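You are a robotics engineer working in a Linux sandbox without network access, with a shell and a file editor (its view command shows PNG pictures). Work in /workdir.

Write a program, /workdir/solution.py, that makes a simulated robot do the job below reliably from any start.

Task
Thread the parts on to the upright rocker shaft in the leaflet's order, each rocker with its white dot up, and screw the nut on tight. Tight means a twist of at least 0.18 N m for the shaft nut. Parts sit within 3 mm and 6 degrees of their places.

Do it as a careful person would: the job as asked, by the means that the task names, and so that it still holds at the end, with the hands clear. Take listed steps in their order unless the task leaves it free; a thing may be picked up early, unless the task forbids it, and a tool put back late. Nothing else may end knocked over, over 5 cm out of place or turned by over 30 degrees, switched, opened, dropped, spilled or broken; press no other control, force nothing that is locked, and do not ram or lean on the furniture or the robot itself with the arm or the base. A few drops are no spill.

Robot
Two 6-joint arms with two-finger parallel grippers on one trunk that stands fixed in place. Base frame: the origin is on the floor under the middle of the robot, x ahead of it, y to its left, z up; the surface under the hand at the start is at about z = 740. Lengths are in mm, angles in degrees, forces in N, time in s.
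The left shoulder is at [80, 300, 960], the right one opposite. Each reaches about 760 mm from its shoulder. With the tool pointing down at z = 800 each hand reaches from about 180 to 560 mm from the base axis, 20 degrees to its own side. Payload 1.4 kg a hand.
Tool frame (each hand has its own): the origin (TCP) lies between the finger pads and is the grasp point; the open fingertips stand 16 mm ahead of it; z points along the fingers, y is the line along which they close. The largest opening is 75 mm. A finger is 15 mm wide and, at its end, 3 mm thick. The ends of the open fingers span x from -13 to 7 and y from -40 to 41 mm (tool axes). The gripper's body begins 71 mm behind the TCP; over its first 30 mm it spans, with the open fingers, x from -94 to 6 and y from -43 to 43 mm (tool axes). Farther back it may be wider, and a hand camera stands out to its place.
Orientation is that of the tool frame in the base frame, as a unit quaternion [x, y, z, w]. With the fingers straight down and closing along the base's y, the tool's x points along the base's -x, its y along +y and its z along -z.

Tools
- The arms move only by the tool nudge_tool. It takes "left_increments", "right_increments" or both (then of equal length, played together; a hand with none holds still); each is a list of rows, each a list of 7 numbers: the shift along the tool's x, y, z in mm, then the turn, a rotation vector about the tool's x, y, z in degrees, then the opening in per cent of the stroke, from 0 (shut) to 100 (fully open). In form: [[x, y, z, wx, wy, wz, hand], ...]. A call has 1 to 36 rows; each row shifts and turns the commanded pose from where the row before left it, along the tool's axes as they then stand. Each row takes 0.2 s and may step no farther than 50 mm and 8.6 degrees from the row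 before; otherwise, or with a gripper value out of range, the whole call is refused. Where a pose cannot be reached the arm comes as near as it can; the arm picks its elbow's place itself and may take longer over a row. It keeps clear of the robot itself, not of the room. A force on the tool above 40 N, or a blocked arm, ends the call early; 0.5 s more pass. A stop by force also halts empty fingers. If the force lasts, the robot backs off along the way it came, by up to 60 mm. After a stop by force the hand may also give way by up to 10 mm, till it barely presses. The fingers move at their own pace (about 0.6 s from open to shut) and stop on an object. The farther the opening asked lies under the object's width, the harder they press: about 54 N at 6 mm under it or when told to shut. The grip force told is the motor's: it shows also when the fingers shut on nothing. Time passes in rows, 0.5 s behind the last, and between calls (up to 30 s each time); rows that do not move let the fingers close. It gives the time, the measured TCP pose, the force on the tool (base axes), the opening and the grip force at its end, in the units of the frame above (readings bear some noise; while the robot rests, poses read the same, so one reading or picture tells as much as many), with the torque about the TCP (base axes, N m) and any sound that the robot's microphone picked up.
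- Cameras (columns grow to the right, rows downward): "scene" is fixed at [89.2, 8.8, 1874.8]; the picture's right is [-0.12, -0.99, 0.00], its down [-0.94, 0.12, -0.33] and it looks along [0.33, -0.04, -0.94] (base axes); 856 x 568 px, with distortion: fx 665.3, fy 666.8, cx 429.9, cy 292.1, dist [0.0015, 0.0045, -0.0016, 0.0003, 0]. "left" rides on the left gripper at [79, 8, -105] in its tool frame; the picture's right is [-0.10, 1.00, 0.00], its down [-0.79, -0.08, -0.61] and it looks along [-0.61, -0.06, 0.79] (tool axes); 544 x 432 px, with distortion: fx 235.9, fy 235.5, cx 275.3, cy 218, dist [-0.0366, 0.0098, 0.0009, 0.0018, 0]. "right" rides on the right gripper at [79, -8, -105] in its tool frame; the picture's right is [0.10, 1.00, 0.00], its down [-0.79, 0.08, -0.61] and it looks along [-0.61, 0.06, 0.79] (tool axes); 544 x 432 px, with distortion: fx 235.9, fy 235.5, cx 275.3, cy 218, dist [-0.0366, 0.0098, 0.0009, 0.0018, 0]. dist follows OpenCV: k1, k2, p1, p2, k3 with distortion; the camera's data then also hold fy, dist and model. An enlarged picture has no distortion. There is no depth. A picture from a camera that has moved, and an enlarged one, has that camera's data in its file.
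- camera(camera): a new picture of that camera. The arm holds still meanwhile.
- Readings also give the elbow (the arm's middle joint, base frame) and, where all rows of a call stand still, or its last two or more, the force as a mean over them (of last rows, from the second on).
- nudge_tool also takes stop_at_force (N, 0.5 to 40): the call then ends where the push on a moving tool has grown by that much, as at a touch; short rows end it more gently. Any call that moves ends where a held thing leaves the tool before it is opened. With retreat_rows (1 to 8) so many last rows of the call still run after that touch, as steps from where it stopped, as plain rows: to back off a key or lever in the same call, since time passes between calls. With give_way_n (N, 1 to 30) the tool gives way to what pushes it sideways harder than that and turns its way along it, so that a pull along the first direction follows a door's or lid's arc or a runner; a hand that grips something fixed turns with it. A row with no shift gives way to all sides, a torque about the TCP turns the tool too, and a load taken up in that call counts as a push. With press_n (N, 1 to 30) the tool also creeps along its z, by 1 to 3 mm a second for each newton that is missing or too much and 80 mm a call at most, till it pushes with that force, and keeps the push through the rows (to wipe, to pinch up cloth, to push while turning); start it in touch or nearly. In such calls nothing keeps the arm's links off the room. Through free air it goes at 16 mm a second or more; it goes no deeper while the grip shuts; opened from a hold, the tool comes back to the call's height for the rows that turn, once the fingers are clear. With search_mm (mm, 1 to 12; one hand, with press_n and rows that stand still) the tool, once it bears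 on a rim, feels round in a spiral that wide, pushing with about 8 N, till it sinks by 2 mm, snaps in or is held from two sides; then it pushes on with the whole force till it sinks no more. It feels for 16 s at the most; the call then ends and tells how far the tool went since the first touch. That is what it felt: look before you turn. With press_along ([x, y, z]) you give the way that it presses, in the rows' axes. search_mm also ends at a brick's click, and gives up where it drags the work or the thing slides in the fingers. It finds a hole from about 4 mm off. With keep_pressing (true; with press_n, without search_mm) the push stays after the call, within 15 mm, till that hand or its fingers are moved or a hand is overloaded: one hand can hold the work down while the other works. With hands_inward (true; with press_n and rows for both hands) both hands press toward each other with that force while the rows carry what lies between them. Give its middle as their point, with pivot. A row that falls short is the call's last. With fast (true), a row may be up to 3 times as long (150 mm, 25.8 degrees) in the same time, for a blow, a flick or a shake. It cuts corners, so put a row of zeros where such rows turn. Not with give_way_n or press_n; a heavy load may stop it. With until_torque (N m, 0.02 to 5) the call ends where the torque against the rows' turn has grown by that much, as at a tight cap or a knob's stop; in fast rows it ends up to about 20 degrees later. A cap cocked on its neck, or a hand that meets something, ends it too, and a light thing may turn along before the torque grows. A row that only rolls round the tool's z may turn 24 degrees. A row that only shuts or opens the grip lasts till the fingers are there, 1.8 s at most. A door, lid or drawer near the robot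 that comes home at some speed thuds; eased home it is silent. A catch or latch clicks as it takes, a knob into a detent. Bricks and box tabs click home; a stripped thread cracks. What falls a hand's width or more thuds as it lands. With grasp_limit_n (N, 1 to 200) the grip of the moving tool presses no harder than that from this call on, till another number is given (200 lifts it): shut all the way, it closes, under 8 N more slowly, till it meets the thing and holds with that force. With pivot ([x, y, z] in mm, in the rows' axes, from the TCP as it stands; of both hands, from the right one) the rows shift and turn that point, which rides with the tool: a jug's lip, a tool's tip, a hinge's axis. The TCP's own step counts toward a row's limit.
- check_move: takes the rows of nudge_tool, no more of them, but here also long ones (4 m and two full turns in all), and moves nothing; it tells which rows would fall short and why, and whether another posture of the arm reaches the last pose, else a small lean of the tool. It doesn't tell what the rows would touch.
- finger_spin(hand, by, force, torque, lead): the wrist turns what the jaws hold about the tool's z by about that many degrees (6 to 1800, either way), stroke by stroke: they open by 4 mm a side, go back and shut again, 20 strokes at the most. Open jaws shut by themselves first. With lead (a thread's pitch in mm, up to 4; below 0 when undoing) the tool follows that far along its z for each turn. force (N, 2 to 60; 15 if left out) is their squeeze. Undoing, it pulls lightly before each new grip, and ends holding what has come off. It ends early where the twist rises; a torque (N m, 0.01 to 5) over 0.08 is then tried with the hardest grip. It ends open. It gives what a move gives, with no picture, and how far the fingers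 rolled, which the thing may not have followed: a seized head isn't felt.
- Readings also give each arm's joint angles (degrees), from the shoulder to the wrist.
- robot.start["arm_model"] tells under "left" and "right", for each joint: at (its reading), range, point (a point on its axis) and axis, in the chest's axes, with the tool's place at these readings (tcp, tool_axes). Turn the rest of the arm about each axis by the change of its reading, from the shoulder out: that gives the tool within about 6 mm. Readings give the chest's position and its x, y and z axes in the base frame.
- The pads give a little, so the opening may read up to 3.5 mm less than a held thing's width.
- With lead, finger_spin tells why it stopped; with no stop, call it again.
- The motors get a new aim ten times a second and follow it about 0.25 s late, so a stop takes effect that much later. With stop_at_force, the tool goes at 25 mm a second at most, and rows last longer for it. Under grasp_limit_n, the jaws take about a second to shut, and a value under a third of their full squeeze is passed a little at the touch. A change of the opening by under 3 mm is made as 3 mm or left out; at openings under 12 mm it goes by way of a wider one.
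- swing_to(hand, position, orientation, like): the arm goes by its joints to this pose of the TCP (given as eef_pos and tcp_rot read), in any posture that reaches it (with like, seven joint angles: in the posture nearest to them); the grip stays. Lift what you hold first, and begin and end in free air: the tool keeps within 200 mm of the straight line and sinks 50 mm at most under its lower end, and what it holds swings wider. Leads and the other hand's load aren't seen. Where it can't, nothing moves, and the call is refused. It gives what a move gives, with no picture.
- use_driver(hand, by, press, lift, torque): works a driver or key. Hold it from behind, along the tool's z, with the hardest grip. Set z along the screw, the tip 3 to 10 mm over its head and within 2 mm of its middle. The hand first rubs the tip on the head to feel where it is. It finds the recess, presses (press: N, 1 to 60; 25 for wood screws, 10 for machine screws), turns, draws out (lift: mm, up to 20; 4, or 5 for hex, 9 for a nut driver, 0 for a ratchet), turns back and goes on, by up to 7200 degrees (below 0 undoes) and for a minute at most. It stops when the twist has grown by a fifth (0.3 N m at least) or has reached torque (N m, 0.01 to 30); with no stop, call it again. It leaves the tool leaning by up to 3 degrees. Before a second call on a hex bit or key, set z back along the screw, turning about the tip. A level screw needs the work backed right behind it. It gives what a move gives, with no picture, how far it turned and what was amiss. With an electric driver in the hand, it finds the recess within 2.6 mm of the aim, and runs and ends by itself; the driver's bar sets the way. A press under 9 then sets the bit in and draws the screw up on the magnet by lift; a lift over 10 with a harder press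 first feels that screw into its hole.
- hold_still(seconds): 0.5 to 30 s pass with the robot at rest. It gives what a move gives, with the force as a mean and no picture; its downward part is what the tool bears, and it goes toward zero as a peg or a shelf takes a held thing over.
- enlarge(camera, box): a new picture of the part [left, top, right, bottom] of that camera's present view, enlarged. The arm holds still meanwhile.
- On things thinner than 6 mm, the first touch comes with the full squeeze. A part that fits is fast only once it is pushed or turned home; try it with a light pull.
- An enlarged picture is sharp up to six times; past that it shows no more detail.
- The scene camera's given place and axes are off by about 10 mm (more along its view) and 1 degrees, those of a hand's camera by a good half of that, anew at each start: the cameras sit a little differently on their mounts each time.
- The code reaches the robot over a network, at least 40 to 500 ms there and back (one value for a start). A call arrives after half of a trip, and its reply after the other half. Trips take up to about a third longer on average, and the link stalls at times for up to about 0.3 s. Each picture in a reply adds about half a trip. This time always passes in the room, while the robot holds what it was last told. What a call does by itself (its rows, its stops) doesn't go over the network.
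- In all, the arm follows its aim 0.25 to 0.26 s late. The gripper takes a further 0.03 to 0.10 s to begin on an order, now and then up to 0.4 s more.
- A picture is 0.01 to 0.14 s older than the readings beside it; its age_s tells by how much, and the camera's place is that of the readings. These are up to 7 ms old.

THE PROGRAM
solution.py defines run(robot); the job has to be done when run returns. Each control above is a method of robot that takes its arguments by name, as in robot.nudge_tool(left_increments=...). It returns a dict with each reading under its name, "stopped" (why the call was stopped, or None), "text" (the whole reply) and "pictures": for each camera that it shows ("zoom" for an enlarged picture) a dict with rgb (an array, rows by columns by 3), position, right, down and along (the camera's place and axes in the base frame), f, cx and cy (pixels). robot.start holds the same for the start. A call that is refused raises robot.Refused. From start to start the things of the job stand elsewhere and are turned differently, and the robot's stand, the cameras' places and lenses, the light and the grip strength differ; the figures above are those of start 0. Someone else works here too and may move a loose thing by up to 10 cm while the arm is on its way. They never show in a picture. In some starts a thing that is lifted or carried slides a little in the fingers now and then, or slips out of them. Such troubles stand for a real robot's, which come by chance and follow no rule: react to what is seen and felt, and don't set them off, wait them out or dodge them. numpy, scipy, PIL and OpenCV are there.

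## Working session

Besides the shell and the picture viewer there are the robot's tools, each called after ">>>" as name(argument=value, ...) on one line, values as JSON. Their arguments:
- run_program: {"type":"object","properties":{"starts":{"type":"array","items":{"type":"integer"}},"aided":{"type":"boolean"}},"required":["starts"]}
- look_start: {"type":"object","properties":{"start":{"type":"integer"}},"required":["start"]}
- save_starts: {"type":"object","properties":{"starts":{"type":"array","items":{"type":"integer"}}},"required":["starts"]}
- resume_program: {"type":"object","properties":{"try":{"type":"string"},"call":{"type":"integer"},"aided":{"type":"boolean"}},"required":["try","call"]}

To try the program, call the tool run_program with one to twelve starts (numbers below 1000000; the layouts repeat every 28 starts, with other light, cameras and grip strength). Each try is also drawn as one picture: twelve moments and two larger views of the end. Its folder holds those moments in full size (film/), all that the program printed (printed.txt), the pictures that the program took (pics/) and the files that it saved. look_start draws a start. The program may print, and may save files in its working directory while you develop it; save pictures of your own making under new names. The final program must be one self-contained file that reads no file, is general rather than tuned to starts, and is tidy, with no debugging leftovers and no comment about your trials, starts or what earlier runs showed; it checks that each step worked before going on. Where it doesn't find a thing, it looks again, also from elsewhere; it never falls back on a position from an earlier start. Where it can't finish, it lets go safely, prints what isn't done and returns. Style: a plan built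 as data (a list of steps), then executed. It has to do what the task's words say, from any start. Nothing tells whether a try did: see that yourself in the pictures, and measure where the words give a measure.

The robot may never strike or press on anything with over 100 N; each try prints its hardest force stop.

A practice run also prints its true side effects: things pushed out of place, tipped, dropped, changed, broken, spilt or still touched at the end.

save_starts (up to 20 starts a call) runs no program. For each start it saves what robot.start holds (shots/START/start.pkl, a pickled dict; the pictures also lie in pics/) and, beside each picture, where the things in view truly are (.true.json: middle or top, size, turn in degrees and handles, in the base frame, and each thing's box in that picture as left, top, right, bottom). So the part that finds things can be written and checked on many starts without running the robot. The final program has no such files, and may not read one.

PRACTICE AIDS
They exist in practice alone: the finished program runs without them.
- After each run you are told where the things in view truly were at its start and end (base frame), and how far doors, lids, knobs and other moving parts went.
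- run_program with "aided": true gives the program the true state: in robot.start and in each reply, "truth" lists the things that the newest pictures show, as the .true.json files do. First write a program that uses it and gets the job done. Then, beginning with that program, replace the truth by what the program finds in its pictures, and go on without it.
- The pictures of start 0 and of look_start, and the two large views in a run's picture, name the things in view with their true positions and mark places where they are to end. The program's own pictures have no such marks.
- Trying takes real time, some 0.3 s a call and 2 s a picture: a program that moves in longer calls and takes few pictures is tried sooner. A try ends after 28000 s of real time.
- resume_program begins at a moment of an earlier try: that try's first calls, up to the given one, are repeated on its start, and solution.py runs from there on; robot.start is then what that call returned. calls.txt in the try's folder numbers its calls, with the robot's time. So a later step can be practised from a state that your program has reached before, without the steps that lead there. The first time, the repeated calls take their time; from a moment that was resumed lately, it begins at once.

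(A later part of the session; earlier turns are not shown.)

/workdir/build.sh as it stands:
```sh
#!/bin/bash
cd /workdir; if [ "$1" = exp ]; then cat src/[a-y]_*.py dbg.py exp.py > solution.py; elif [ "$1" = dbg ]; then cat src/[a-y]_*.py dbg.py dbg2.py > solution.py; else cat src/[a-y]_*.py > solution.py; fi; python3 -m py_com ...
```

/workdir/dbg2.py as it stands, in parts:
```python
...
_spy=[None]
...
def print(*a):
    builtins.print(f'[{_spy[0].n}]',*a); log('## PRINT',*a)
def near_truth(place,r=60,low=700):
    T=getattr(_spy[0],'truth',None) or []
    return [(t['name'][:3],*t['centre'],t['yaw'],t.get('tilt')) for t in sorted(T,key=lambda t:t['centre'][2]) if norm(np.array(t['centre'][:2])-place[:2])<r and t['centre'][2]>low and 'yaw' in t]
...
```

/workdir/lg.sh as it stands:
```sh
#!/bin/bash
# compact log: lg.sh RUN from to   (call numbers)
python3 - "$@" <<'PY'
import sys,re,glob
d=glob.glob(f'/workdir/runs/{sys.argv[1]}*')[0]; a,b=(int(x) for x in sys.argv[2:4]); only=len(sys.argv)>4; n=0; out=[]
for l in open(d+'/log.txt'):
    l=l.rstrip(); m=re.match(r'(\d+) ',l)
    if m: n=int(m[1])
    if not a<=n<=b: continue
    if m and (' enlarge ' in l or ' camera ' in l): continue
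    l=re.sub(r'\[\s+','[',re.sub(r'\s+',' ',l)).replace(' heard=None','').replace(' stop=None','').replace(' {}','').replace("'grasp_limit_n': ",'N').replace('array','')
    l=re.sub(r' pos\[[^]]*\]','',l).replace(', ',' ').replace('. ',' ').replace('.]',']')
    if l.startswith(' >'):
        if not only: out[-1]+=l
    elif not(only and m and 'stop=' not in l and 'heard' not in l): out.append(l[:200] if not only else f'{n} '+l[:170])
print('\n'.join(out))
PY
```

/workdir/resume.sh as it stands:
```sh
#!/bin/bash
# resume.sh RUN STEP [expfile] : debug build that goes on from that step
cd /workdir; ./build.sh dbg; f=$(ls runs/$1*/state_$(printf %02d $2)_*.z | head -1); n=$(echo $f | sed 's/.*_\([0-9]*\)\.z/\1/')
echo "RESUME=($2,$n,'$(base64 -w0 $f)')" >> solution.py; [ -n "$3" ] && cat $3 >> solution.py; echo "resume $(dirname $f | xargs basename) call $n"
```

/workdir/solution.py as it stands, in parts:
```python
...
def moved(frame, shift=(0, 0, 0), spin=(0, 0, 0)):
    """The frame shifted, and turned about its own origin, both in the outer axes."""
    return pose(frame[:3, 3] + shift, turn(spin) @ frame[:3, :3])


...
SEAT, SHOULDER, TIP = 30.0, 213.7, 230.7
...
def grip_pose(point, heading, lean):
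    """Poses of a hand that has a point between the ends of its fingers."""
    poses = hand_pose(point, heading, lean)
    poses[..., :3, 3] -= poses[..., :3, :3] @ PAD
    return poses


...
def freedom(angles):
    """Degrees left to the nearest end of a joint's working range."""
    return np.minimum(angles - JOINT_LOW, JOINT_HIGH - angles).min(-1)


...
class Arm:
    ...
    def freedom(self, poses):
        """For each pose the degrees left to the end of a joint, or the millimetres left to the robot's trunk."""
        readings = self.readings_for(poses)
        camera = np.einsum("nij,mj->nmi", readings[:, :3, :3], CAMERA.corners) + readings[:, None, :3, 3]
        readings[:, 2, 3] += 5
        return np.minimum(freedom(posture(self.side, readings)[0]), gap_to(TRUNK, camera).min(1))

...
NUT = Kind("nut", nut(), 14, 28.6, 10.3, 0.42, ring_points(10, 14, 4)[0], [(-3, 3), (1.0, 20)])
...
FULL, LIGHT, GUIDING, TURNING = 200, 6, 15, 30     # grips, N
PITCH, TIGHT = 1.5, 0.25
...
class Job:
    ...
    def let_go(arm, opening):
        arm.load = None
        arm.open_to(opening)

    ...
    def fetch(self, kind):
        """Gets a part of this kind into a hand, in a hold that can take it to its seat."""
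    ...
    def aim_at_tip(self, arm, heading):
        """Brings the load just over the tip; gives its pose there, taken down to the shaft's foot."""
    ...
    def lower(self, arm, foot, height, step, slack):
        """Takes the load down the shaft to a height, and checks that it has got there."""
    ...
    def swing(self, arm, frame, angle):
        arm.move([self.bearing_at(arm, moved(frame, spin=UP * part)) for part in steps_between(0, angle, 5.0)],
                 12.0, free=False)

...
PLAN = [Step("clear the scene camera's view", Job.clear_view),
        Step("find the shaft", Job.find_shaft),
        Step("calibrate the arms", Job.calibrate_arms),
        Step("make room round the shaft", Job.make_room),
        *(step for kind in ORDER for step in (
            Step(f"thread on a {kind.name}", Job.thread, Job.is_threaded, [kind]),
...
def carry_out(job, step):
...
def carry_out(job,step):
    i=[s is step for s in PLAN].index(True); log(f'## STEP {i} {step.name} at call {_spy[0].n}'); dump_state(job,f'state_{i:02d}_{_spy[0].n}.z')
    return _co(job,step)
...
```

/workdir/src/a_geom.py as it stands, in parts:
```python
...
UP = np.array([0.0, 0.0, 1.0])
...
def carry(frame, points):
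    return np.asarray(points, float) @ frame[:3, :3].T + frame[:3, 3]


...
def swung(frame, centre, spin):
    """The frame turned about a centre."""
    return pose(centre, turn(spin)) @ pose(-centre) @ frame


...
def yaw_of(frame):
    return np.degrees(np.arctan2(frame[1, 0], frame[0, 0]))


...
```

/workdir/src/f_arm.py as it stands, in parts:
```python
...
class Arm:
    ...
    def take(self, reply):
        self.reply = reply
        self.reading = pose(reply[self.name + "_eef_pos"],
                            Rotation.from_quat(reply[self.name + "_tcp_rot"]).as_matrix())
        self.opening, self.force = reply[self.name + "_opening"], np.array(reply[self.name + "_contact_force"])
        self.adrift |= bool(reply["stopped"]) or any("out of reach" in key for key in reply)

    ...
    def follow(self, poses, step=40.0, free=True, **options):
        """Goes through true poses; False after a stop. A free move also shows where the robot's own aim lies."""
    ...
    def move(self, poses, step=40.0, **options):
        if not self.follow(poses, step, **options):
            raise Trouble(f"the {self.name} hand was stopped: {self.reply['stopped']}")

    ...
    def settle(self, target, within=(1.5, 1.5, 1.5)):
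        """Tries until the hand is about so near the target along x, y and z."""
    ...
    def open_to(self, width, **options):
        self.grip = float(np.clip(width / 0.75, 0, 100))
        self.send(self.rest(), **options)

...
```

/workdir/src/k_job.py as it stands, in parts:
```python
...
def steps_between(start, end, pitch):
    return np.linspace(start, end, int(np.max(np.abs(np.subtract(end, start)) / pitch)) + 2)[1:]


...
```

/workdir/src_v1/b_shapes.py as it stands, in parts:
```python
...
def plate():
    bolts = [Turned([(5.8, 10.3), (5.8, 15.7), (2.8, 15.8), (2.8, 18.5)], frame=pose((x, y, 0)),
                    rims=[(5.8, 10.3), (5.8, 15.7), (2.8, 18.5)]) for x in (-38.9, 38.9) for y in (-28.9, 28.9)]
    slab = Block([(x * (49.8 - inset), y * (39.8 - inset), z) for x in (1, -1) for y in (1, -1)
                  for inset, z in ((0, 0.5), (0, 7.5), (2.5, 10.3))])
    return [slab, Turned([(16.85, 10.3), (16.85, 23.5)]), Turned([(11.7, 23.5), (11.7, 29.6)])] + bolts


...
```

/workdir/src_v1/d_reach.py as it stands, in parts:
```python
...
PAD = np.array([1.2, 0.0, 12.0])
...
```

>>> resume_program(try="022_start2", call=419, aided=true)

```text
start 2: the program ran to its end; ended at 1217 s after 136 calls; force stops 0; side effects: none; picture: runs/023_start2/film.png
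truly, at the start (base frame, mm): inlet rocker middle [512.0, 92.0, 747.0], turned 135.0 degrees; shaft pedestal middle [320.0, 188.0, 749.0], turned -82.0 degrees; exhaust rocker middle [274.0, -207.0, 747.0], turned 136.0 degrees; spacer spring middle [309.0, 36.0, 750.0], turned -92.0 degrees; inlet rocker middle [639.0, 214.0, 747.0], turned -34.0 degrees; shaft pedestal middle [296.0, -109.0, 749.0], turned 145.0 degrees; exhaust rocker middle [454.0, -214.0, 747.0], turned -167.0 degrees; spacer spring middle [291.0, 265.0, 750.0], turned -9.0 degrees; inlet rocker middle [500.0, -68.0, 747.0], turned 6.0 degrees; shaft pedestal middle [429.0, 177.0, 749.0], turned 31.0 degrees; exhaust rocker middle [534.0, -235.0, 747.0], turned -89.0 degrees; end collar middle [500.0, -15.0, 744.0], turned -62.0 degrees; shaft nut middle [579.0, 0.0, 747.0], turned -127.0 degrees; new nozzle middle [435.0, -330.0, 767.0], turned 90.0 degrees; new spacer middle [345.0, -330.0, 746.0], turned 90.0 degrees; rusty spacer middle [535.0, -330.0, 746.0], turned 90.0 degrees
truly, at the end (base frame, mm): inlet rocker middle [406.0, 38.0, 909.0], turned -92.0 degrees; shaft pedestal middle [395.0, 40.0, 793.0], turned -91.0 degrees; exhaust rocker middle [405.0, 36.0, 809.0], turned -91.0 degrees; spacer spring middle [405.0, 40.0, 892.0], turned -129.0 degrees; inlet rocker middle [406.0, 38.0, 777.0], turned -89.0 degrees; shaft pedestal middle [395.0, 40.0, 859.0], turned -92.0 degrees; exhaust rocker middle [405.0, 36.0, 875.0], turned -92.0 degrees; spacer spring middle [405.0, 40.0, 826.0], turned -142.0 degrees; inlet rocker middle [406.0, 37.0, 843.0], turned -91.0 degrees; shaft pedestal middle [396.0, 41.0, 925.0], turned -93.0 degrees; exhaust rocker middle [405.0, 36.0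, 941.0], turned -95.0 degrees; end collar middle [405.0, 40.0, 952.0], turned -78.0 degrees; shaft nut middle [405.0, 40.0, 963.0], turned -126.0 degrees; new spacer middle [345.0, -330.0, 746.0], turned 90.0 degrees; right spares cupboard door middle [479.0, 688.0, 920.0], turned to 0.0 degrees (shut 0.0, open 105.0)
truly, parts that move: right spares cupboard door turns from 0 (shut) to 105 (open) degrees: 0 at the start, 0 to 0 on the way, 0 at the end
[555] cpu 4
```

```bash
cd /workdir && ./lg.sh 023 419 470 | grep -v "^# fit.*come" | cut -c1-210; echo ...; ./lg.sh 023 470 600 | grep until_t | cut -c1-260 | sed 's/right rows//;s/left rows//' | awk 'NR%3==0 || NR>12'; ./lg.sh 023 540 600 | cut -c1-220 | tail -12
```

```text
## STEP 26 thread on a collar at call 420
## choice take collar [497 -2] -2 right (45 30 0) m19.5 (15.0 30.8 30.8 30.0 0.0) cpu0.1
422 t835.7 right rows1 g64 {N200} o48.3 gf0.0 F[1.4 -0.7 -0.4] T[-0.05 -0.05 0.04]
423 t843.8 right rows36 g64 o48.3 gf0.0 F[-8.1 -3.4 -1.1] T[0.01 -0.04 -0.06]
424 t845.8 right rows6 g64 o48.3 gf0.1 F[-6.6 -3.7 1.6] T[0.0 0.01 0.04] > come_down miss [-0.7 0.5 -2.3 -0.3 0.1 -0.1] free 16
426 t848.2 right rows6 g64 o48.3 gf0.1 F[0.3 0.2 1.7] T[-0.01 0.05 0.06] > come_down miss [0.3 0 0.3 0.2 0.1 -0.1] free 49
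428 t850.0 right rows3 g64 o48.3 gf0.0 F[2.0 -0.3 1.5] T[-0.04 0.06 0.05] > come_down miss [-0.2 0.1 -0.8 0.1 0 -0.2] free 50
429 t851.7 right rows1 g0 {N200} o23.9 gf49.7 F[-0.2 0.0 1.3] T[-0.05 0.1 0.01]
430 t854.1 right rows8 g0 o23.9 gf50.2 F[-0.2 0.0 -1.6] T[0.04 -0.05 0.0] > pick miss [0.1 0.6 1.9 0.4 -0.5 0.1] free 47
431 t858.3 right rows16 g0 o23.9 gf50.1 F[3.3 2.4 2.0] T[-0.02 0.03 0.04] > aim_at_tip miss [0.8 1 -1.5 -0 0.1 0.2] free 0
# fit d003 see_load q0.67 d [1.2 0.8 -0.7 0.3 -1 -0.1] yaw -14.5 z 996.7 tilt 1.1 true [(1001.0 -74.0 0)]
# fit d004 see_shaft q0.77 d [-0.1 0.2 -0 -0 -0.1 0.1]
433 t861.0 right rows6 g0 o23.9 gf50.0 F[1.4 0.9 1.5] T[-0.05 -0.03 0.03] > aim_at_tip miss [0.8 -0.7 2.2 0.2 -0.2 -0 ] free 20
# fit d005 see_load q0.61 d [0.6 0.4 -0.4 0.2 -0 0 ] yaw -14.4 z 978.3 tilt 0.4 true [(983.0 -74.0 1)]
# fit d006 see_shaft q0.76 d [0.4 -0.3 0 -0 -0 0 ]
435 t863.1 right rows3 g0 o23.9 gf49.7 F[6.6 7.1 3.8] T[-0.02 0.05 -0.01] > aim_at_tip miss [0 0.8 -0.3 0.1 0 0.2] free 21
436 t865.0 right rows6 g0 o23.9 gf50.1 F[3.3 3.5 1.0] T[-0.03 0.04 -0.08] > lower miss [-0.1 0.3 -1.4 0.1 0.2 -0 ] free 22
437 t866.8 right rows5 g0 o23.9 gf50.3 F[1.8 1.6 -0.1] T[-0.05 0.07 0.01] > lower miss [0.2 -0.5 -2.3 -0.2 0.2 -0.1] free 25
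438 t868.4 right rows4 g0 o23.9 gf49.5 F[1.4 1.6 1.1] T[0.0 0.06 0.03] > lower miss [-1.4 -1.4 -1.5 -0.4 0.6 -0 ] free 27
439 t869.5 right rows1 g53 o40.3 gf0.1 F[-1.7 -1.4 0.7] T[-0.01 -0.04 0.04]
440 t871.9 right rows8 g53 o40.3 gf0.0 F[0.7 0.2 -2.0] T[0.05 -0.02 0.07] > leave_seat miss [-0.8 -0.2 -0.5 -0.3 0.2 -0 ] free 19
441 t879.9 right rows36 g53 o40.3 gf0.0 F[0.2 -4.0 3.0] T[-0.04 -0.09 0.04]
442 t881.2 right rows3 g53 o40.3 gf0.1 F[1.4 -1.5 0.5] T[-0.06 -0.03 -0.05] > park miss [-2.8 -0 2 -0.1 0.4 -0.2] free 14
# best d007 find_on_shaft q0.89 [401.2 52 947.9] yaw -91.2 tilt 0.4
## stack collar [-0.1 -1.4] truth [('inl' 777.0 -89.0 0) ('sha' 793.0 -91.0 0) ('exh' 809.0 -90.0 0) ('spa' 826.0 -141.0 0) ('inl' 843.0 -90.0 0) ('sha' 859.0 -90.0 0) ('exh' 875.0 -90.0 0) ('spa' 892
## STEP 27 set the collar in its place at call 444
## STEP 28 screw the nut on tight at call 444
## choice take nut [576 13] 7 right (30 35 0) m19.2 (15.0 45.8 45.8 35.0 0.0) cpu0.1
446 t883.9 right rows1 g64 {N200} o48.3 gf0.0 F[1.7 -0.8 -0.4] T[-0.04 -0.01 -0.05]
447 t892.0 right rows36 g64 o48.3 gf0.0 F[-3.2 -1.5 1.8] T[-0.02 0.1 0.04]
448 t894.8 right rows10 g64 o48.3 gf0.1 F[-9.6 -6.9 0.5] T[0.06 -0.06 0.07] > come_down miss [-0.2 0.1 1.9 -0.1 -0.4 0 ] free 16
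450 t897.2 right rows6 g64 o48.3 gf0.1 F[1.4 -0.6 1.8] T[-0.03 0.06 0.03] > come_down miss [0.3 0.3 -0 -0.1 -0.3 0 ] free 24
452 t899.0 right rows3 g64 o48.3 gf0.1 F[-0.8 -0.9 1.9] T[-0.02 0.09 0.04] > come_down miss [0.8 0.3 0 0.2 -0.1 0.1] free 25
453 t900.2 right rows1 g0 {N200} o26.2 gf50.4 F[-5.5 -2.7 2.1] T[0.02 -0.04 0.02]
454 t902.6 right rows8 g0 o26.2 gf50.2 F[2.0 1.4 -2.9] T[0.04 -0.05 0.05] > pick miss [1.8 1.5 3.9 0.2 -0.4 -0 ] free 21
455 t906.9 right rows17 g0 o26.2 gf49.9 F[-0.1 0.6 -0.5] T[-0.02 0.02 -0.06] > aim_at_tip miss [3.1 0.4 2.8 0.2 -0.2 -0.2] free 12
# fit d010 see_load q0.85 d [0.4 0.3 -1 -0.7 0.6 0 ] yaw 16.2 z 992.6 tilt 1.3 true [(999.0 -118.0 1)]
# fit d011 see_shaft q0.64 d [1.2 -1.1 -0 0 -0 0 ]
457 t909.0 right rows4 g0 o26.2 gf50.1 F[3.2 2.9 0.8] T[-0.03 0.08 -0.01] > aim_at_tip miss [2.2 1.2 0.9 0.1 -0.2 0 ] free 33
# fit d012 see_load q0.87 d [0.2 0.1 -0.1 0 -0 -0 ] yaw 16.0 z 980.2 tilt 0.2 true [(986.0 -118.0 0)]
# fit d013 see_shaft q0.64 d [1 -0.8 -0.1 0 -0 0 ]
459 t911.2 right rows4 g0 o26.2 gf50.1 F[-0.3 0.6 0.8] T[-0.03 0.02 -0.01] > aim_at_tip miss [0.1 0.8 1.1 0.1 -0 0.2] free 35
460 t913.1 right rows6 g0 o26.2 gf50.0 F[1.3 0.9 0.9] T[-0.1 0.13 -0.03] > lower miss [-0.1 0.4 -0.1 0.2 0 -0.1] free 35
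461 t916.7 right rows14 g0 o26.2 gf50.0 F[-3.5 -4.6 -2.0] T[0.03 -0.14 0.11] > swing miss [0.9 -1.2 -0.9 -0 -0.1 -0.8] free 8
462 t917.9 right rows1 g59 o44.1 gf0.0 F[-2.7 -4.8 -2.1] T[0.07 0.04 0.04]
463 t922.0 right rows17 g59 o44.1 gf0.1 F[-4.3 -1.1 -1.5] T[-0.02 -0.04 0.01] > screw_on miss [-0.7 -0.2 -1.1 -0 0.3 -0 ] free 3
464 t923.6 right rows1 g0 {N30} o26.6 gf27.5 F[-0.6 -0.6 -0.2] T[0.05 -0.05 0.01]
465 t931.3 right rows25 g0 {'until_torque': 0.25} o26.2 gf27.4 F[-4.3 -6.6 -0.2] T[0.19 -0.11 0.06] > screw_on miss [-0.1 -1.3 -1.2 -0.2 0.1 -0.3] free 8
466 t932.5 right rows1 g59 o44.5 gf0.0 F[-1.7 -2.2 -0.2] T[0.0 0.06 0.0]
467 t936.7 right rows17 g59 o44.5 gf0.1 F[-3.2 -1.6 -1.5] T[-0.08 0.02 -0.03] > screw_on miss [-0.6 0.4 -0.7 -0.1 0.2 -0.1] free 4
468 t938.4 right rows1 g0 {N30} o26.6 gf26.9 F[0.8 0.6 1.4] T[0.05 -0.04 -0.01]
469 t946.2 right rows25 g0 {'until_torque': 0.25} o26.6 gf26.8 F[-2.0 -2.3 0.2] T[-0.09 0.13 0.05] > screw_on miss [0.8 -1.2 -1.2 -0.2 0.2 -0.7] free 8
470 t947.5 right rows1 g59 o43.3 gf0.0 F[-2.9 -5.9 -1.1] T[0.07 0.01 0.05]
...
484 t994.0 25 g0 {'until_torque': 0.25} o27.0 gf27.6 F[-3.4 -4.1 0.3] T[-0.08 0.0 0.08] > screw_on miss [0.6 -0.5 -3.5 -0.5 -0 -0.9] free 8
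499 t1039.3 25 g0 {'until_torque': 0.25} o26.6 gf26.9 F[-2.3 -4.8 0.4] T[0.01 -0.01 0.04] > screw_on miss [1.1 -1.3 -0.4 -0.3 -0.3 -0.5] free 9
514 t1085.3 25 g0 {'until_torque': 0.25} o26.6 gf27.1 F[-2.3 -4.0 0.2] T[-0.17 0.11 0.09] > screw_on miss [1.7 -1 0.9 -0.4 -0.4 -0.6] free 9
527 t1130.3 25 g0 {'until_torque': 0.25} o27.0 gf28.0 F[-2.0 -1.7 -0.6] T[-0.15 0.09 0.08] > screw_on miss [1.4 -1.2 0.3 -0.4 -0.4 -0.8] free 9
532 t1146.5 25 g0 {'until_torque': 0.25} o27.0 gf27.8 F[-3.3 -4.9 -0.3] T[0.08 0.01 0.05] > screw_on miss [1.2 -1.3 0.8 -0.3 -0.5 -0.5] free 10
537 t1160.7 25 g0 {'until_torque': 0.25} o27.0 gf26.4 F[-3.7 -3.3 -0.2] T[-0.09 -0.01 0.04] > screw_on miss [1.3 -0.8 -0.6 -0.3 -0.2 -0.7] free 10
541 t1175.7 25 g0 {'until_torque': 0.25} o26.2 gf26.2 F[-3.4 -4.6 0.5] T[-0.14 0.08 0.06] > screw_on miss [1 -1 0 -0.3 -0.3 -0.7] free 10
546 t1194.5 25 g0 {'until_torque': 0.25} o26.2 gf27.6 F[-3.4 -4.5 0.3] T[0.05 0.02 0.15] > screw_on miss [1.5 -1.1 0.1 -0.2 -0.7 -0.9] free 10
551 t1204.0 25 g0 {'until_torque': 0.25} o26.6 gf29.1 F[-3.1 -1.4 -4.3] T[0.04 0.17 0.03] stop=stopped in row 3 (right hand): the torque grew by the amount asked; the commanded pose is now t
546 t1194.5 right rows25 g0 {'until_torque': 0.25} o26.2 gf27.6 F[-3.4 -4.5 0.3] T[0.05 0.02 0.15] > screw_on miss [1.5 -1.1 0.1 -0.2 -0.7 -0.9] free 10
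547 t1195.6 right rows1 g59 o44.5 gf0.1 F[-5.9 -8.8 -3.9] T[0.05 0.01 0.09]
548 t1199.8 right rows17 g59 o44.5 gf0.1 F[-2.9 -2.1 -2.2] T[0.01 -0.05 -0.02] > screw_on miss [-1.4 1.6 -0.2 -0.2 0.3 0.1] free 6
549 t1201.0 right rows2 g59 o44.5 gf0.1 F[-3.8 -2.6 -0.7] T[-0.03 -0.03 0.0] > screw_on miss [-0 0.3 1.1 0.1 -0.2 0.1] free 6
550 t1202.5 right rows1 g0 {N30} o26.6 gf29.7 F[0.9 -0.9 2.5] T[-0.1 -0.19 -0.09]
551 t1204.0 right rows25 g0 {'until_torque': 0.25} o26.6 gf29.1 F[-3.1 -1.4 -4.3] T[0.04 0.17 0.03] stop=stopped in row 3 (right hand): the torque grew by the amount asked; the commanded pose is now t
# extra {'stopped in row 3 (right hand)': 'the torque grew by the amount asked; the commanded pose is now the measured one'} > screw_on miss [-5.4 7.6 0.1 0.1 0.4 -107.9] free 10
552 t1205.2 right rows1 g59 o44.5 gf0.1 F[-1.1 -1.5 -1.3] T[0.0 -0.04 0.03]
553 t1207.5 right rows8 g59 o44.5 gf0.0 F[2.1 2.6 -0.1] T[-0.03 -0.02 -0.02] > screw_on miss [0.4 -1.4 -1.5 -0.1 -0.3 0.2] free 5
554 t1215.5 right rows36 g59 o44.5 gf0.0 F[0.1 -1.5 0.6] T[-0.04 -0.02 0.06]
555 t1216.8 right rows3 g59 o44.5 gf0.0 F[1.6 -3.0 3.0] T[-0.01 -0.02 0.02] > park miss [-2 1.8 0.4 0.2 -0.2 -0.3] free 6
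## PRINT cpu 4
```

```bash
cd /workdir && tail -18 runs/023_start2/calls.txt | head -12; ls runs/023_start2 | grep state; cat > exp_nut.py <<'EOF'

def experiment(job):
    arm=job.arms[1]; R=_spy[0]
    arm.take(R.hold_still(seconds=0.5)); arm.grip=0; arm.aim=arm.reading.copy(); arm.adrift=True
    def show(tag):
        R.enlarge(camera='scene',box=[380,200,520,295]); R.camera(camera='right')
        builtins.print(tag,'Tz',arm.reply['right_torque'][2],'head %.1f'%yaw_of(arm.reading),[(t[0],t[3],t[4]) for t in near_truth(job.bench.plate[:3,3],45,900)],arm.reply.get('heard'))
    c=carry(arm.pose,PAD); T=arm.pose
    builtins.print([t for t in R.camera(camera='right')['truth'] if 'nut' in t['name']])
    a=0
    for da in [30,30,15,10,10,5,5,5,5]:
        arm.follow([swung(T,c,-UP*x) for x in steps_between(a,a+da,5.)],12.,free=False); a+=da; show(a)
    arm.open_to(44); arm.move([swung(T,c,-UP*x) for x in steps_between(a,0,7.)],16.); arm.settle(T)
    a=0
    for force in (20,30,40,200):
        arm.open_to(0,grasp_limit_n=force); builtins.print('grip',arm.reply['right_gripper_force'])
        for da in [6,6,6,10]:
            arm.follow([swung(T,c,-UP*x) for x in steps_between(a,a+da,3.)],12.,free=False); a+=da; show(a)
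    arm.open_to(44); show('open')
EOF
./resume.sh 023 28 exp_nut.py
```

```text
538 1161.8 s nudge_tool
539 1166.0 s nudge_tool
540 1167.5 s nudge_tool
541 1175.7 s nudge_tool
542 1176.9 s nudge_tool
543 1181.0 s nudge_tool
544 1182.2 s nudge_tool
545 1183.9 s nudge_tool
546 1194.5 s nudge_tool
547 1195.6 s nudge_tool
548 1199.8 s nudge_tool
549 1201.0 s nudge_tool
state_26_420.z
state_27_444.z
state_28_444.z
resume 023_start2 call 444
```

>>> resume_program(try="023_start2", call=545, aided=true)

```text
start 2: the program ran to its end; ended at 1197 s after 37 calls; force stops 0; side effects: none; picture: runs/024_start2/film.png
truly, at the start (base frame, mm): inlet rocker middle [512.0, 92.0, 747.0], turned 135.0 degrees; shaft pedestal middle [320.0, 188.0, 749.0], turned -82.0 degrees; exhaust rocker middle [274.0, -207.0, 747.0], turned 136.0 degrees; spacer spring middle [309.0, 36.0, 750.0], turned -92.0 degrees; inlet rocker middle [639.0, 214.0, 747.0], turned -34.0 degrees; shaft pedestal middle [296.0, -109.0, 749.0], turned 145.0 degrees; exhaust rocker middle [454.0, -214.0, 747.0], turned -167.0 degrees; spacer spring middle [291.0, 265.0, 750.0], turned -9.0 degrees; inlet rocker middle [500.0, -68.0, 747.0], turned 6.0 degrees; shaft pedestal middle [429.0, 177.0, 749.0], turned 31.0 degrees; exhaust rocker middle [534.0, -235.0, 747.0], turned -89.0 degrees; end collar middle [500.0, -15.0, 744.0], turned -62.0 degrees; shaft nut middle [579.0, 0.0, 747.0], turned -127.0 degrees; new nozzle middle [435.0, -330.0, 767.0], turned 90.0 degrees; new spacer middle [345.0, -330.0, 746.0], turned 90.0 degrees; rusty spacer middle [535.0, -330.0, 746.0], turned 90.0 degrees
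truly, at the end (base frame, mm): inlet rocker middle [406.0, 38.0, 909.0], turned -86.0 degrees; shaft pedestal middle [395.0, 40.0, 793.0], turned -91.0 degrees; exhaust rocker middle [405.0, 36.0, 809.0], turned -90.0 degrees; spacer spring middle [405.0, 40.0, 892.0], turned -126.0 degrees; inlet rocker middle [406.0, 38.0, 777.0], turned -89.0 degrees; shaft pedestal middle [395.0, 40.0, 859.0], turned -90.0 degrees; exhaust rocker middle [406.0, 36.0, 875.0], turned -90.0 degrees; spacer spring middle [405.0, 40.0, 826.0], turned -141.0 degrees; inlet rocker middle [406.0, 37.0, 843.0], turned -89.0 degrees; shaft pedestal middle [405.0, 31.0, 925.0], turned -5.0 degrees; exhaust rocker middle [407.0, 36.0, 941.0], turned -80.0 degrees; end collar middle [405.0, 40.0, 952.0], turned -50.0 degrees; shaft nut middle [492.0, 65.0, 747.0], turned 38.0 degrees; leaflet middle [765.0, -77.0, 873.0], turned -103.0 degrees; rusty spacer middle [535.0, -330.0, 746.0], turned 90.0 degrees; new nozzle middle [435.0, -330.0, 767.0], turned 90.0 degrees
truly, parts that move: right spares cupboard door turns from 0 (shut) to 105 (open) degrees: 0 at the start, 0 to 0 on the way, 0 at the end
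[{'name': 'shaft nut', 'centre': [492.0, 65.0, 747.0], 'size': [28.0, 28.0, 14.0], 'yaw': 38.0, 'tilt': 180, 'foot_top_z': [740.0, 754.0]}]
30 Tz 0.0 head -115.5 [('inl', 909.0, -86.0), ('sha', 925.0, 14.0), ('exh', 941.0, 9.0), ('end', 952.0, 25.0)] None
60 Tz 0.05 head -145.0 [('inl', 909.0, -86.0), ('sha', 925.0, 14.0), ('exh', 941.0, 9.0), ('end', 952.0, 25.0)] None
75 Tz 0.03 head -158.9 [('inl', 909.0, -86.0), ('sha', 925.0, 14.0), ('exh', 941.0, 9.0), ('end', 952.0, 25.0)] None
85 Tz 0.08 head -168.9 [('inl', 909.0, -86.0), ('sha', 925.0, 14.0), ('exh', 941.0, 9.0), ('end', 952.0, 25.0)] None
95 Tz 0.15 head -178.1 [('inl', 909.0, -86.0), ('sha', 925.0, 13.0), ('exh', 941.0, -23.0), ('end', 952.0, -6.0)] None
100 Tz 0.08 head 176.9 [('inl', 909.0, -86.0), ('sha', 925.0, 13.0), ('exh', 941.0, -43.0), ('end', 952.0, -25.0)] None
105 Tz 0.13 head 174.0 [('inl', 909.0, -86.0), ('sha', 925.0, -5.0), ('exh', 941.0, -70.0), ('end', 952.0, -53.0)] None
110 Tz 0.15 head 173.6 [('inl', 909.0, -86.0), ('sha', 925.0, -5.0), ('exh', 941.0, -76.0), ('end', 952.0, -59.0)] None
115 Tz 0.18 head 173.0 [('inl', 909.0, -87.0), ('sha', 925.0, -5.0), ('exh', 941.0, -79.0), ('end', 952.0, -61.0)] None
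Traceback (most recent call last):
  File "solution.py", line 1810, in run
    if 'experiment' in globals(): experiment(job)
                                  ~~~~~~~~~~^^^^^
  File "solution.py", line 1831, in experiment
    arm.open_to(44); arm.move([swung(T,c,-UP*x) for x in steps_between(a,0,7.)],16.); arm.settle(T)
                                                                                      ~~~~~~~~~~^^^
  File "solution.py", line 736, in settle
    raise Trouble(f"the {self.name} hand does not get to its place")
<run_path>.Trouble: the right hand does not get to its place
[481] cpu 0
```

```bash
cd /workdir && cat > exp_nut.py <<'EOF'

def experiment(job):
    for step in PLAN[26:28]: carry_out(job,step)
    self=job; kind=NUT; bench=job.bench; R=_spy[0]
    (arm, _, lean, _), course = self.fetch(kind)
    def show(tag):
        r=arm.reply; R.camera(camera='scene'); T1=near_truth(job.bench.plate[:3,3],45,900); R.camera(camera=arm.name)
        builtins.print(tag,'Tz',r[arm.name+'_torque'][2],'h%.1f'%(yaw_of(arm.pose)%360-180),'g',r[arm.name+'_gripper_force'],[t[4] for t in near_truth(job.bench.plate[:3,3],45,900)],[t[3] for t in near_truth(job.bench.plate[:3,3],45,955)],r.get('heard') or '', 'STOP' if r['stopped'] else '')
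    foot = self.aim_at_tip(arm, course.first)
    self.lower(arm, foot, TIP - 6, 2.0, 5.0)
    headings = course.first + np.arange(-60, 61, 3.0)
    reach = arm.freedom(grip_pose(foot[:3, 3] + (TIP + 3) * UP, headings, lean))
    low, high = headings[reach > 1][[0, -1]]
    self.swing(arm, moved(foot, (TIP - 7) * UP), low - course.first)
    height = TIP - 7
    self.let_go(arm, 44)
    def back():
        centre = foot[:3, 3] + (height + kind.grip_height) * UP
        way = grip_pose(centre, steps_between(yaw_of(arm.pose)%360-180, high, 7.5), lean)
        arm.move(way, 16.0); arm.settle(way[-1]); return centre
    for i in range(16):
        centre=back()
        arm.open_to(0, grasp_limit_n=TURNING)
        free = arm.follow(grip_pose(centre - UP, steps_between(high, low, 5.0), lean), 12.0, free=False, until_torque=TIGHT)
        if i>12 or not free: show(i)
        arm.open_to(44)
        height = max(bench.seat, height - PITCH * (high - low) / 360)
    for force in (30,30,30,200):
        centre=back(); arm.open_to(0, grasp_limit_n=force); show('shut')
        for a in np.arange(high,low+5,-12):
            arm.follow(grip_pose(centre - UP, steps_between(a, a-12, 4.0), lean), 12.0, free=False); show(force)
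            if arm.reply[arm.name+'_torque'][2]>0.25 and a<high-30: break
        arm.open_to(44); show('open')
EOF
./resume.sh 022_start2 15 exp_nut.py
```

```text
resume 022_start2 call 419
```

>>> resume_program(try="022_start2", call=419, aided=true)

```text
start 2: the program ran to its end; ended at 1268 s after 237 calls; force stops 0; side effects: none; picture: runs/025_start2/film.png
truly, at the start (base frame, mm): inlet rocker middle [512.0, 92.0, 747.0], turned 135.0 degrees; shaft pedestal middle [320.0, 188.0, 749.0], turned -82.0 degrees; exhaust rocker middle [274.0, -207.0, 747.0], turned 136.0 degrees; spacer spring middle [309.0, 36.0, 750.0], turned -92.0 degrees; inlet rocker middle [639.0, 214.0, 747.0], turned -34.0 degrees; shaft pedestal middle [296.0, -109.0, 749.0], turned 145.0 degrees; exhaust rocker middle [454.0, -214.0, 747.0], turned -167.0 degrees; spacer spring middle [291.0, 265.0, 750.0], turned -9.0 degrees; inlet rocker middle [500.0, -68.0, 747.0], turned 6.0 degrees; shaft pedestal middle [429.0, 177.0, 749.0], turned 31.0 degrees; exhaust rocker middle [534.0, -235.0, 747.0], turned -89.0 degrees; end collar middle [500.0, -15.0, 744.0], turned -62.0 degrees; shaft nut middle [579.0, 0.0, 747.0], turned -127.0 degrees; new nozzle middle [435.0, -330.0, 767.0], turned 90.0 degrees; new spacer middle [345.0, -330.0, 746.0], turned 90.0 degrees; rusty spacer middle [535.0, -330.0, 746.0], turned 90.0 degrees
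truly, at the end (base frame, mm): inlet rocker middle [405.0, 38.0, 909.0], turned -104.0 degrees; shaft pedestal middle [395.0, 40.0, 793.0], turned -92.0 degrees; exhaust rocker middle [405.0, 36.0, 809.0], turned -93.0 degrees; spacer spring middle [405.0, 40.0, 892.0], turned -139.0 degrees; inlet rocker middle [406.0, 38.0, 777.0], turned -90.0 degrees; shaft pedestal middle [395.0, 41.0, 859.0], turned -99.0 degrees; exhaust rocker middle [405.0, 36.0, 875.0], turned -101.0 degrees; spacer spring middle [405.0, 40.0, 826.0], turned -146.0 degrees; inlet rocker middle [405.0, 37.0, 843.0], turned -97.0 degrees; shaft pedestal middle [396.0, 43.0, 925.0], turned -106.0 degrees; exhaust rocker middle [404.0, 36.0, 941.0], turned -109.0 degrees; end collar middle [405.0, 40.0, 952.0], turned -93.0 degrees; shaft nut middle [405.0, 40.0, 963.0], turned -150.0 degrees; leaflet middle [765.0, -77.0, 873.0], turned -103.0 degrees; right spares cupboard door middle [479.0, 688.0, 920.0], turned to 0.0 degrees (shut 0.0, open 105.0); new nozzle middle [435.0, -330.0, 767.0], turned 90.0 degrees
truly, parts that move: right spares cupboard door turns from 0 (shut) to 105 (open) degrees: 0 at the start, 0 to 0 on the way, 0 at the end
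6 h67.0 g 27.5 [-89.0, -89.0, -91.0, -73.0, 69.0] [963.0]  
30 Tz 0.06 h54.9 g 27.7 [-89.0, -89.0, -91.0, -73.0, 57.0] [963.0]  
30 Tz 0.03 h43.0 g 27.0 [-89.0, -89.0, -91.0, -73.0, 45.0] [963.0]  
30 Tz 0.09 h31.3 g 27.5 [-89.0, -89.0, -91.0, -73.0, 34.0] [963.0]  
30 Tz 0.05 h19.2 g 27.4 [-89.0, -89.0, -91.0, -73.0, 22.0] [963.0]  
30 Tz 0.06 h7.0 g 26.6 [-89.0, -89.0, -91.0, -73.0, 10.0] [963.0]  
30 Tz 0.06 h-4.9 g 26.9 [-89.0, -89.0, -91.0, -73.0, -2.0] [963.0]  
30 Tz 0.0 h-17.0 g 26.8 [-89.0, -89.0, -91.0, -73.0, -14.0] [963.0]  
open Tz 0.03 h-17.1 g 0.1 [-89.0, -89.0, -91.0, -73.0, -14.0] [963.0]  
shut Tz 0.0 h103.1 g 27.3 [-89.0, -89.0, -91.0, -73.0, -14.0] [963.0]  
30 Tz 0.09 h91.6 g 26.9 [-89.0, -89.0, -91.0, -73.0, -25.0] [963.0]  
30 Tz 0.05 h79.3 g 27.2 [-89.0, -89.0, -91.0, -73.0, -37.0] [963.0]  
30 Tz 0.05 h67.2 g 27.3 [-89.0, -89.0, -91.0, -73.0, -49.0] [963.0]  
30 Tz 0.06 h55.3 g 27.4 [-89.0, -90.0, -92.0, -73.0, -61.0] [963.0]  
30 Tz 0.1 h43.7 g 28.0 [-89.0, -90.0, -92.0, -74.0, -72.0] [963.0]  
30 Tz 0.13 h31.8 g 26.9 [-90.0, -91.0, -93.0, -75.0, -84.0] [963.0]  
30 Tz 0.11 h19.7 g 26.5 [-91.0, -92.0, -94.0, -76.0, -95.0] [963.0]  
30 Tz 0.14 h7.9 g 29.0 [-91.0, -92.0, -95.0, -77.0, -99.0] [963.0]  
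30 Tz 0.17 h-3.9 g 28.3 [-92.0, -93.0, -96.0, -78.0, -109.0] [963.0]  
30 Tz 0.2 h-15.7 g 28.3 [-94.0, -95.0, -97.0, -80.0, -119.0] [963.0]  
open Tz 0.08 h-17.0 g 0.1 [-94.0, -95.0, -97.0, -80.0, -119.0] [963.0]  
shut Tz -0.03 h102.9 g 26.3 [-94.0, -95.0, -97.0, -80.0, -119.0] [963.0]  
30 Tz 0.23 h92.4 g 27.9 [-95.0, -96.0, -98.0, -81.0, -124.0] [963.0]  
30 Tz 0.17 h79.9 g 28.7 [-95.0, -97.0, -99.0, -82.0, -125.0] [963.0]  
30 Tz 0.19 h68.3 g 26.4 [-96.0, -97.0, -100.0, -82.0, -126.0] [963.0]  
30 Tz 0.25 h56.9 g 28.9 [-97.0, -98.0, -101.0, -84.0, -127.0] [963.0]  
30 Tz 0.13 h44.2 g 28.1 [-97.0, -99.0, -101.0, -84.0, -128.0] [963.0]  
30 Tz 0.32 h33.1 g 26.5 [-98.0, -99.0, -102.0, -85.0, -129.0] [963.0]  
open Tz 0.08 h31.4 g 0.1 [-98.0, -100.0, -103.0, -86.0, -129.0] [963.0]  
shut Tz -0.05 h102.9 g 50.2 [-98.0, -100.0, -102.0, -86.0, -129.0] [963.0]  
200 Tz 0.29 h92.9 g 49.8 [-99.0, -101.0, -104.0, -87.0, -131.0] [963.0]  
200 Tz 0.38 h81.8 g 49.6 [-100.0, -102.0, -106.0, -89.0, -141.0] [963.0]  
200 Tz 0.42 h70.2 g 50.0 [-102.0, -104.0, -108.0, -91.0, -149.0] [963.0]  
200 Tz 0.3 h57.1 g 50.1 [-104.0, -106.0, -109.0, -93.0, -150.0] [963.0]  
open Tz 0.1 h55.3 g 0.0 [-104.0, -106.0, -109.0, -93.0, -150.0] [963.0]  
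[656] cpu 5
```

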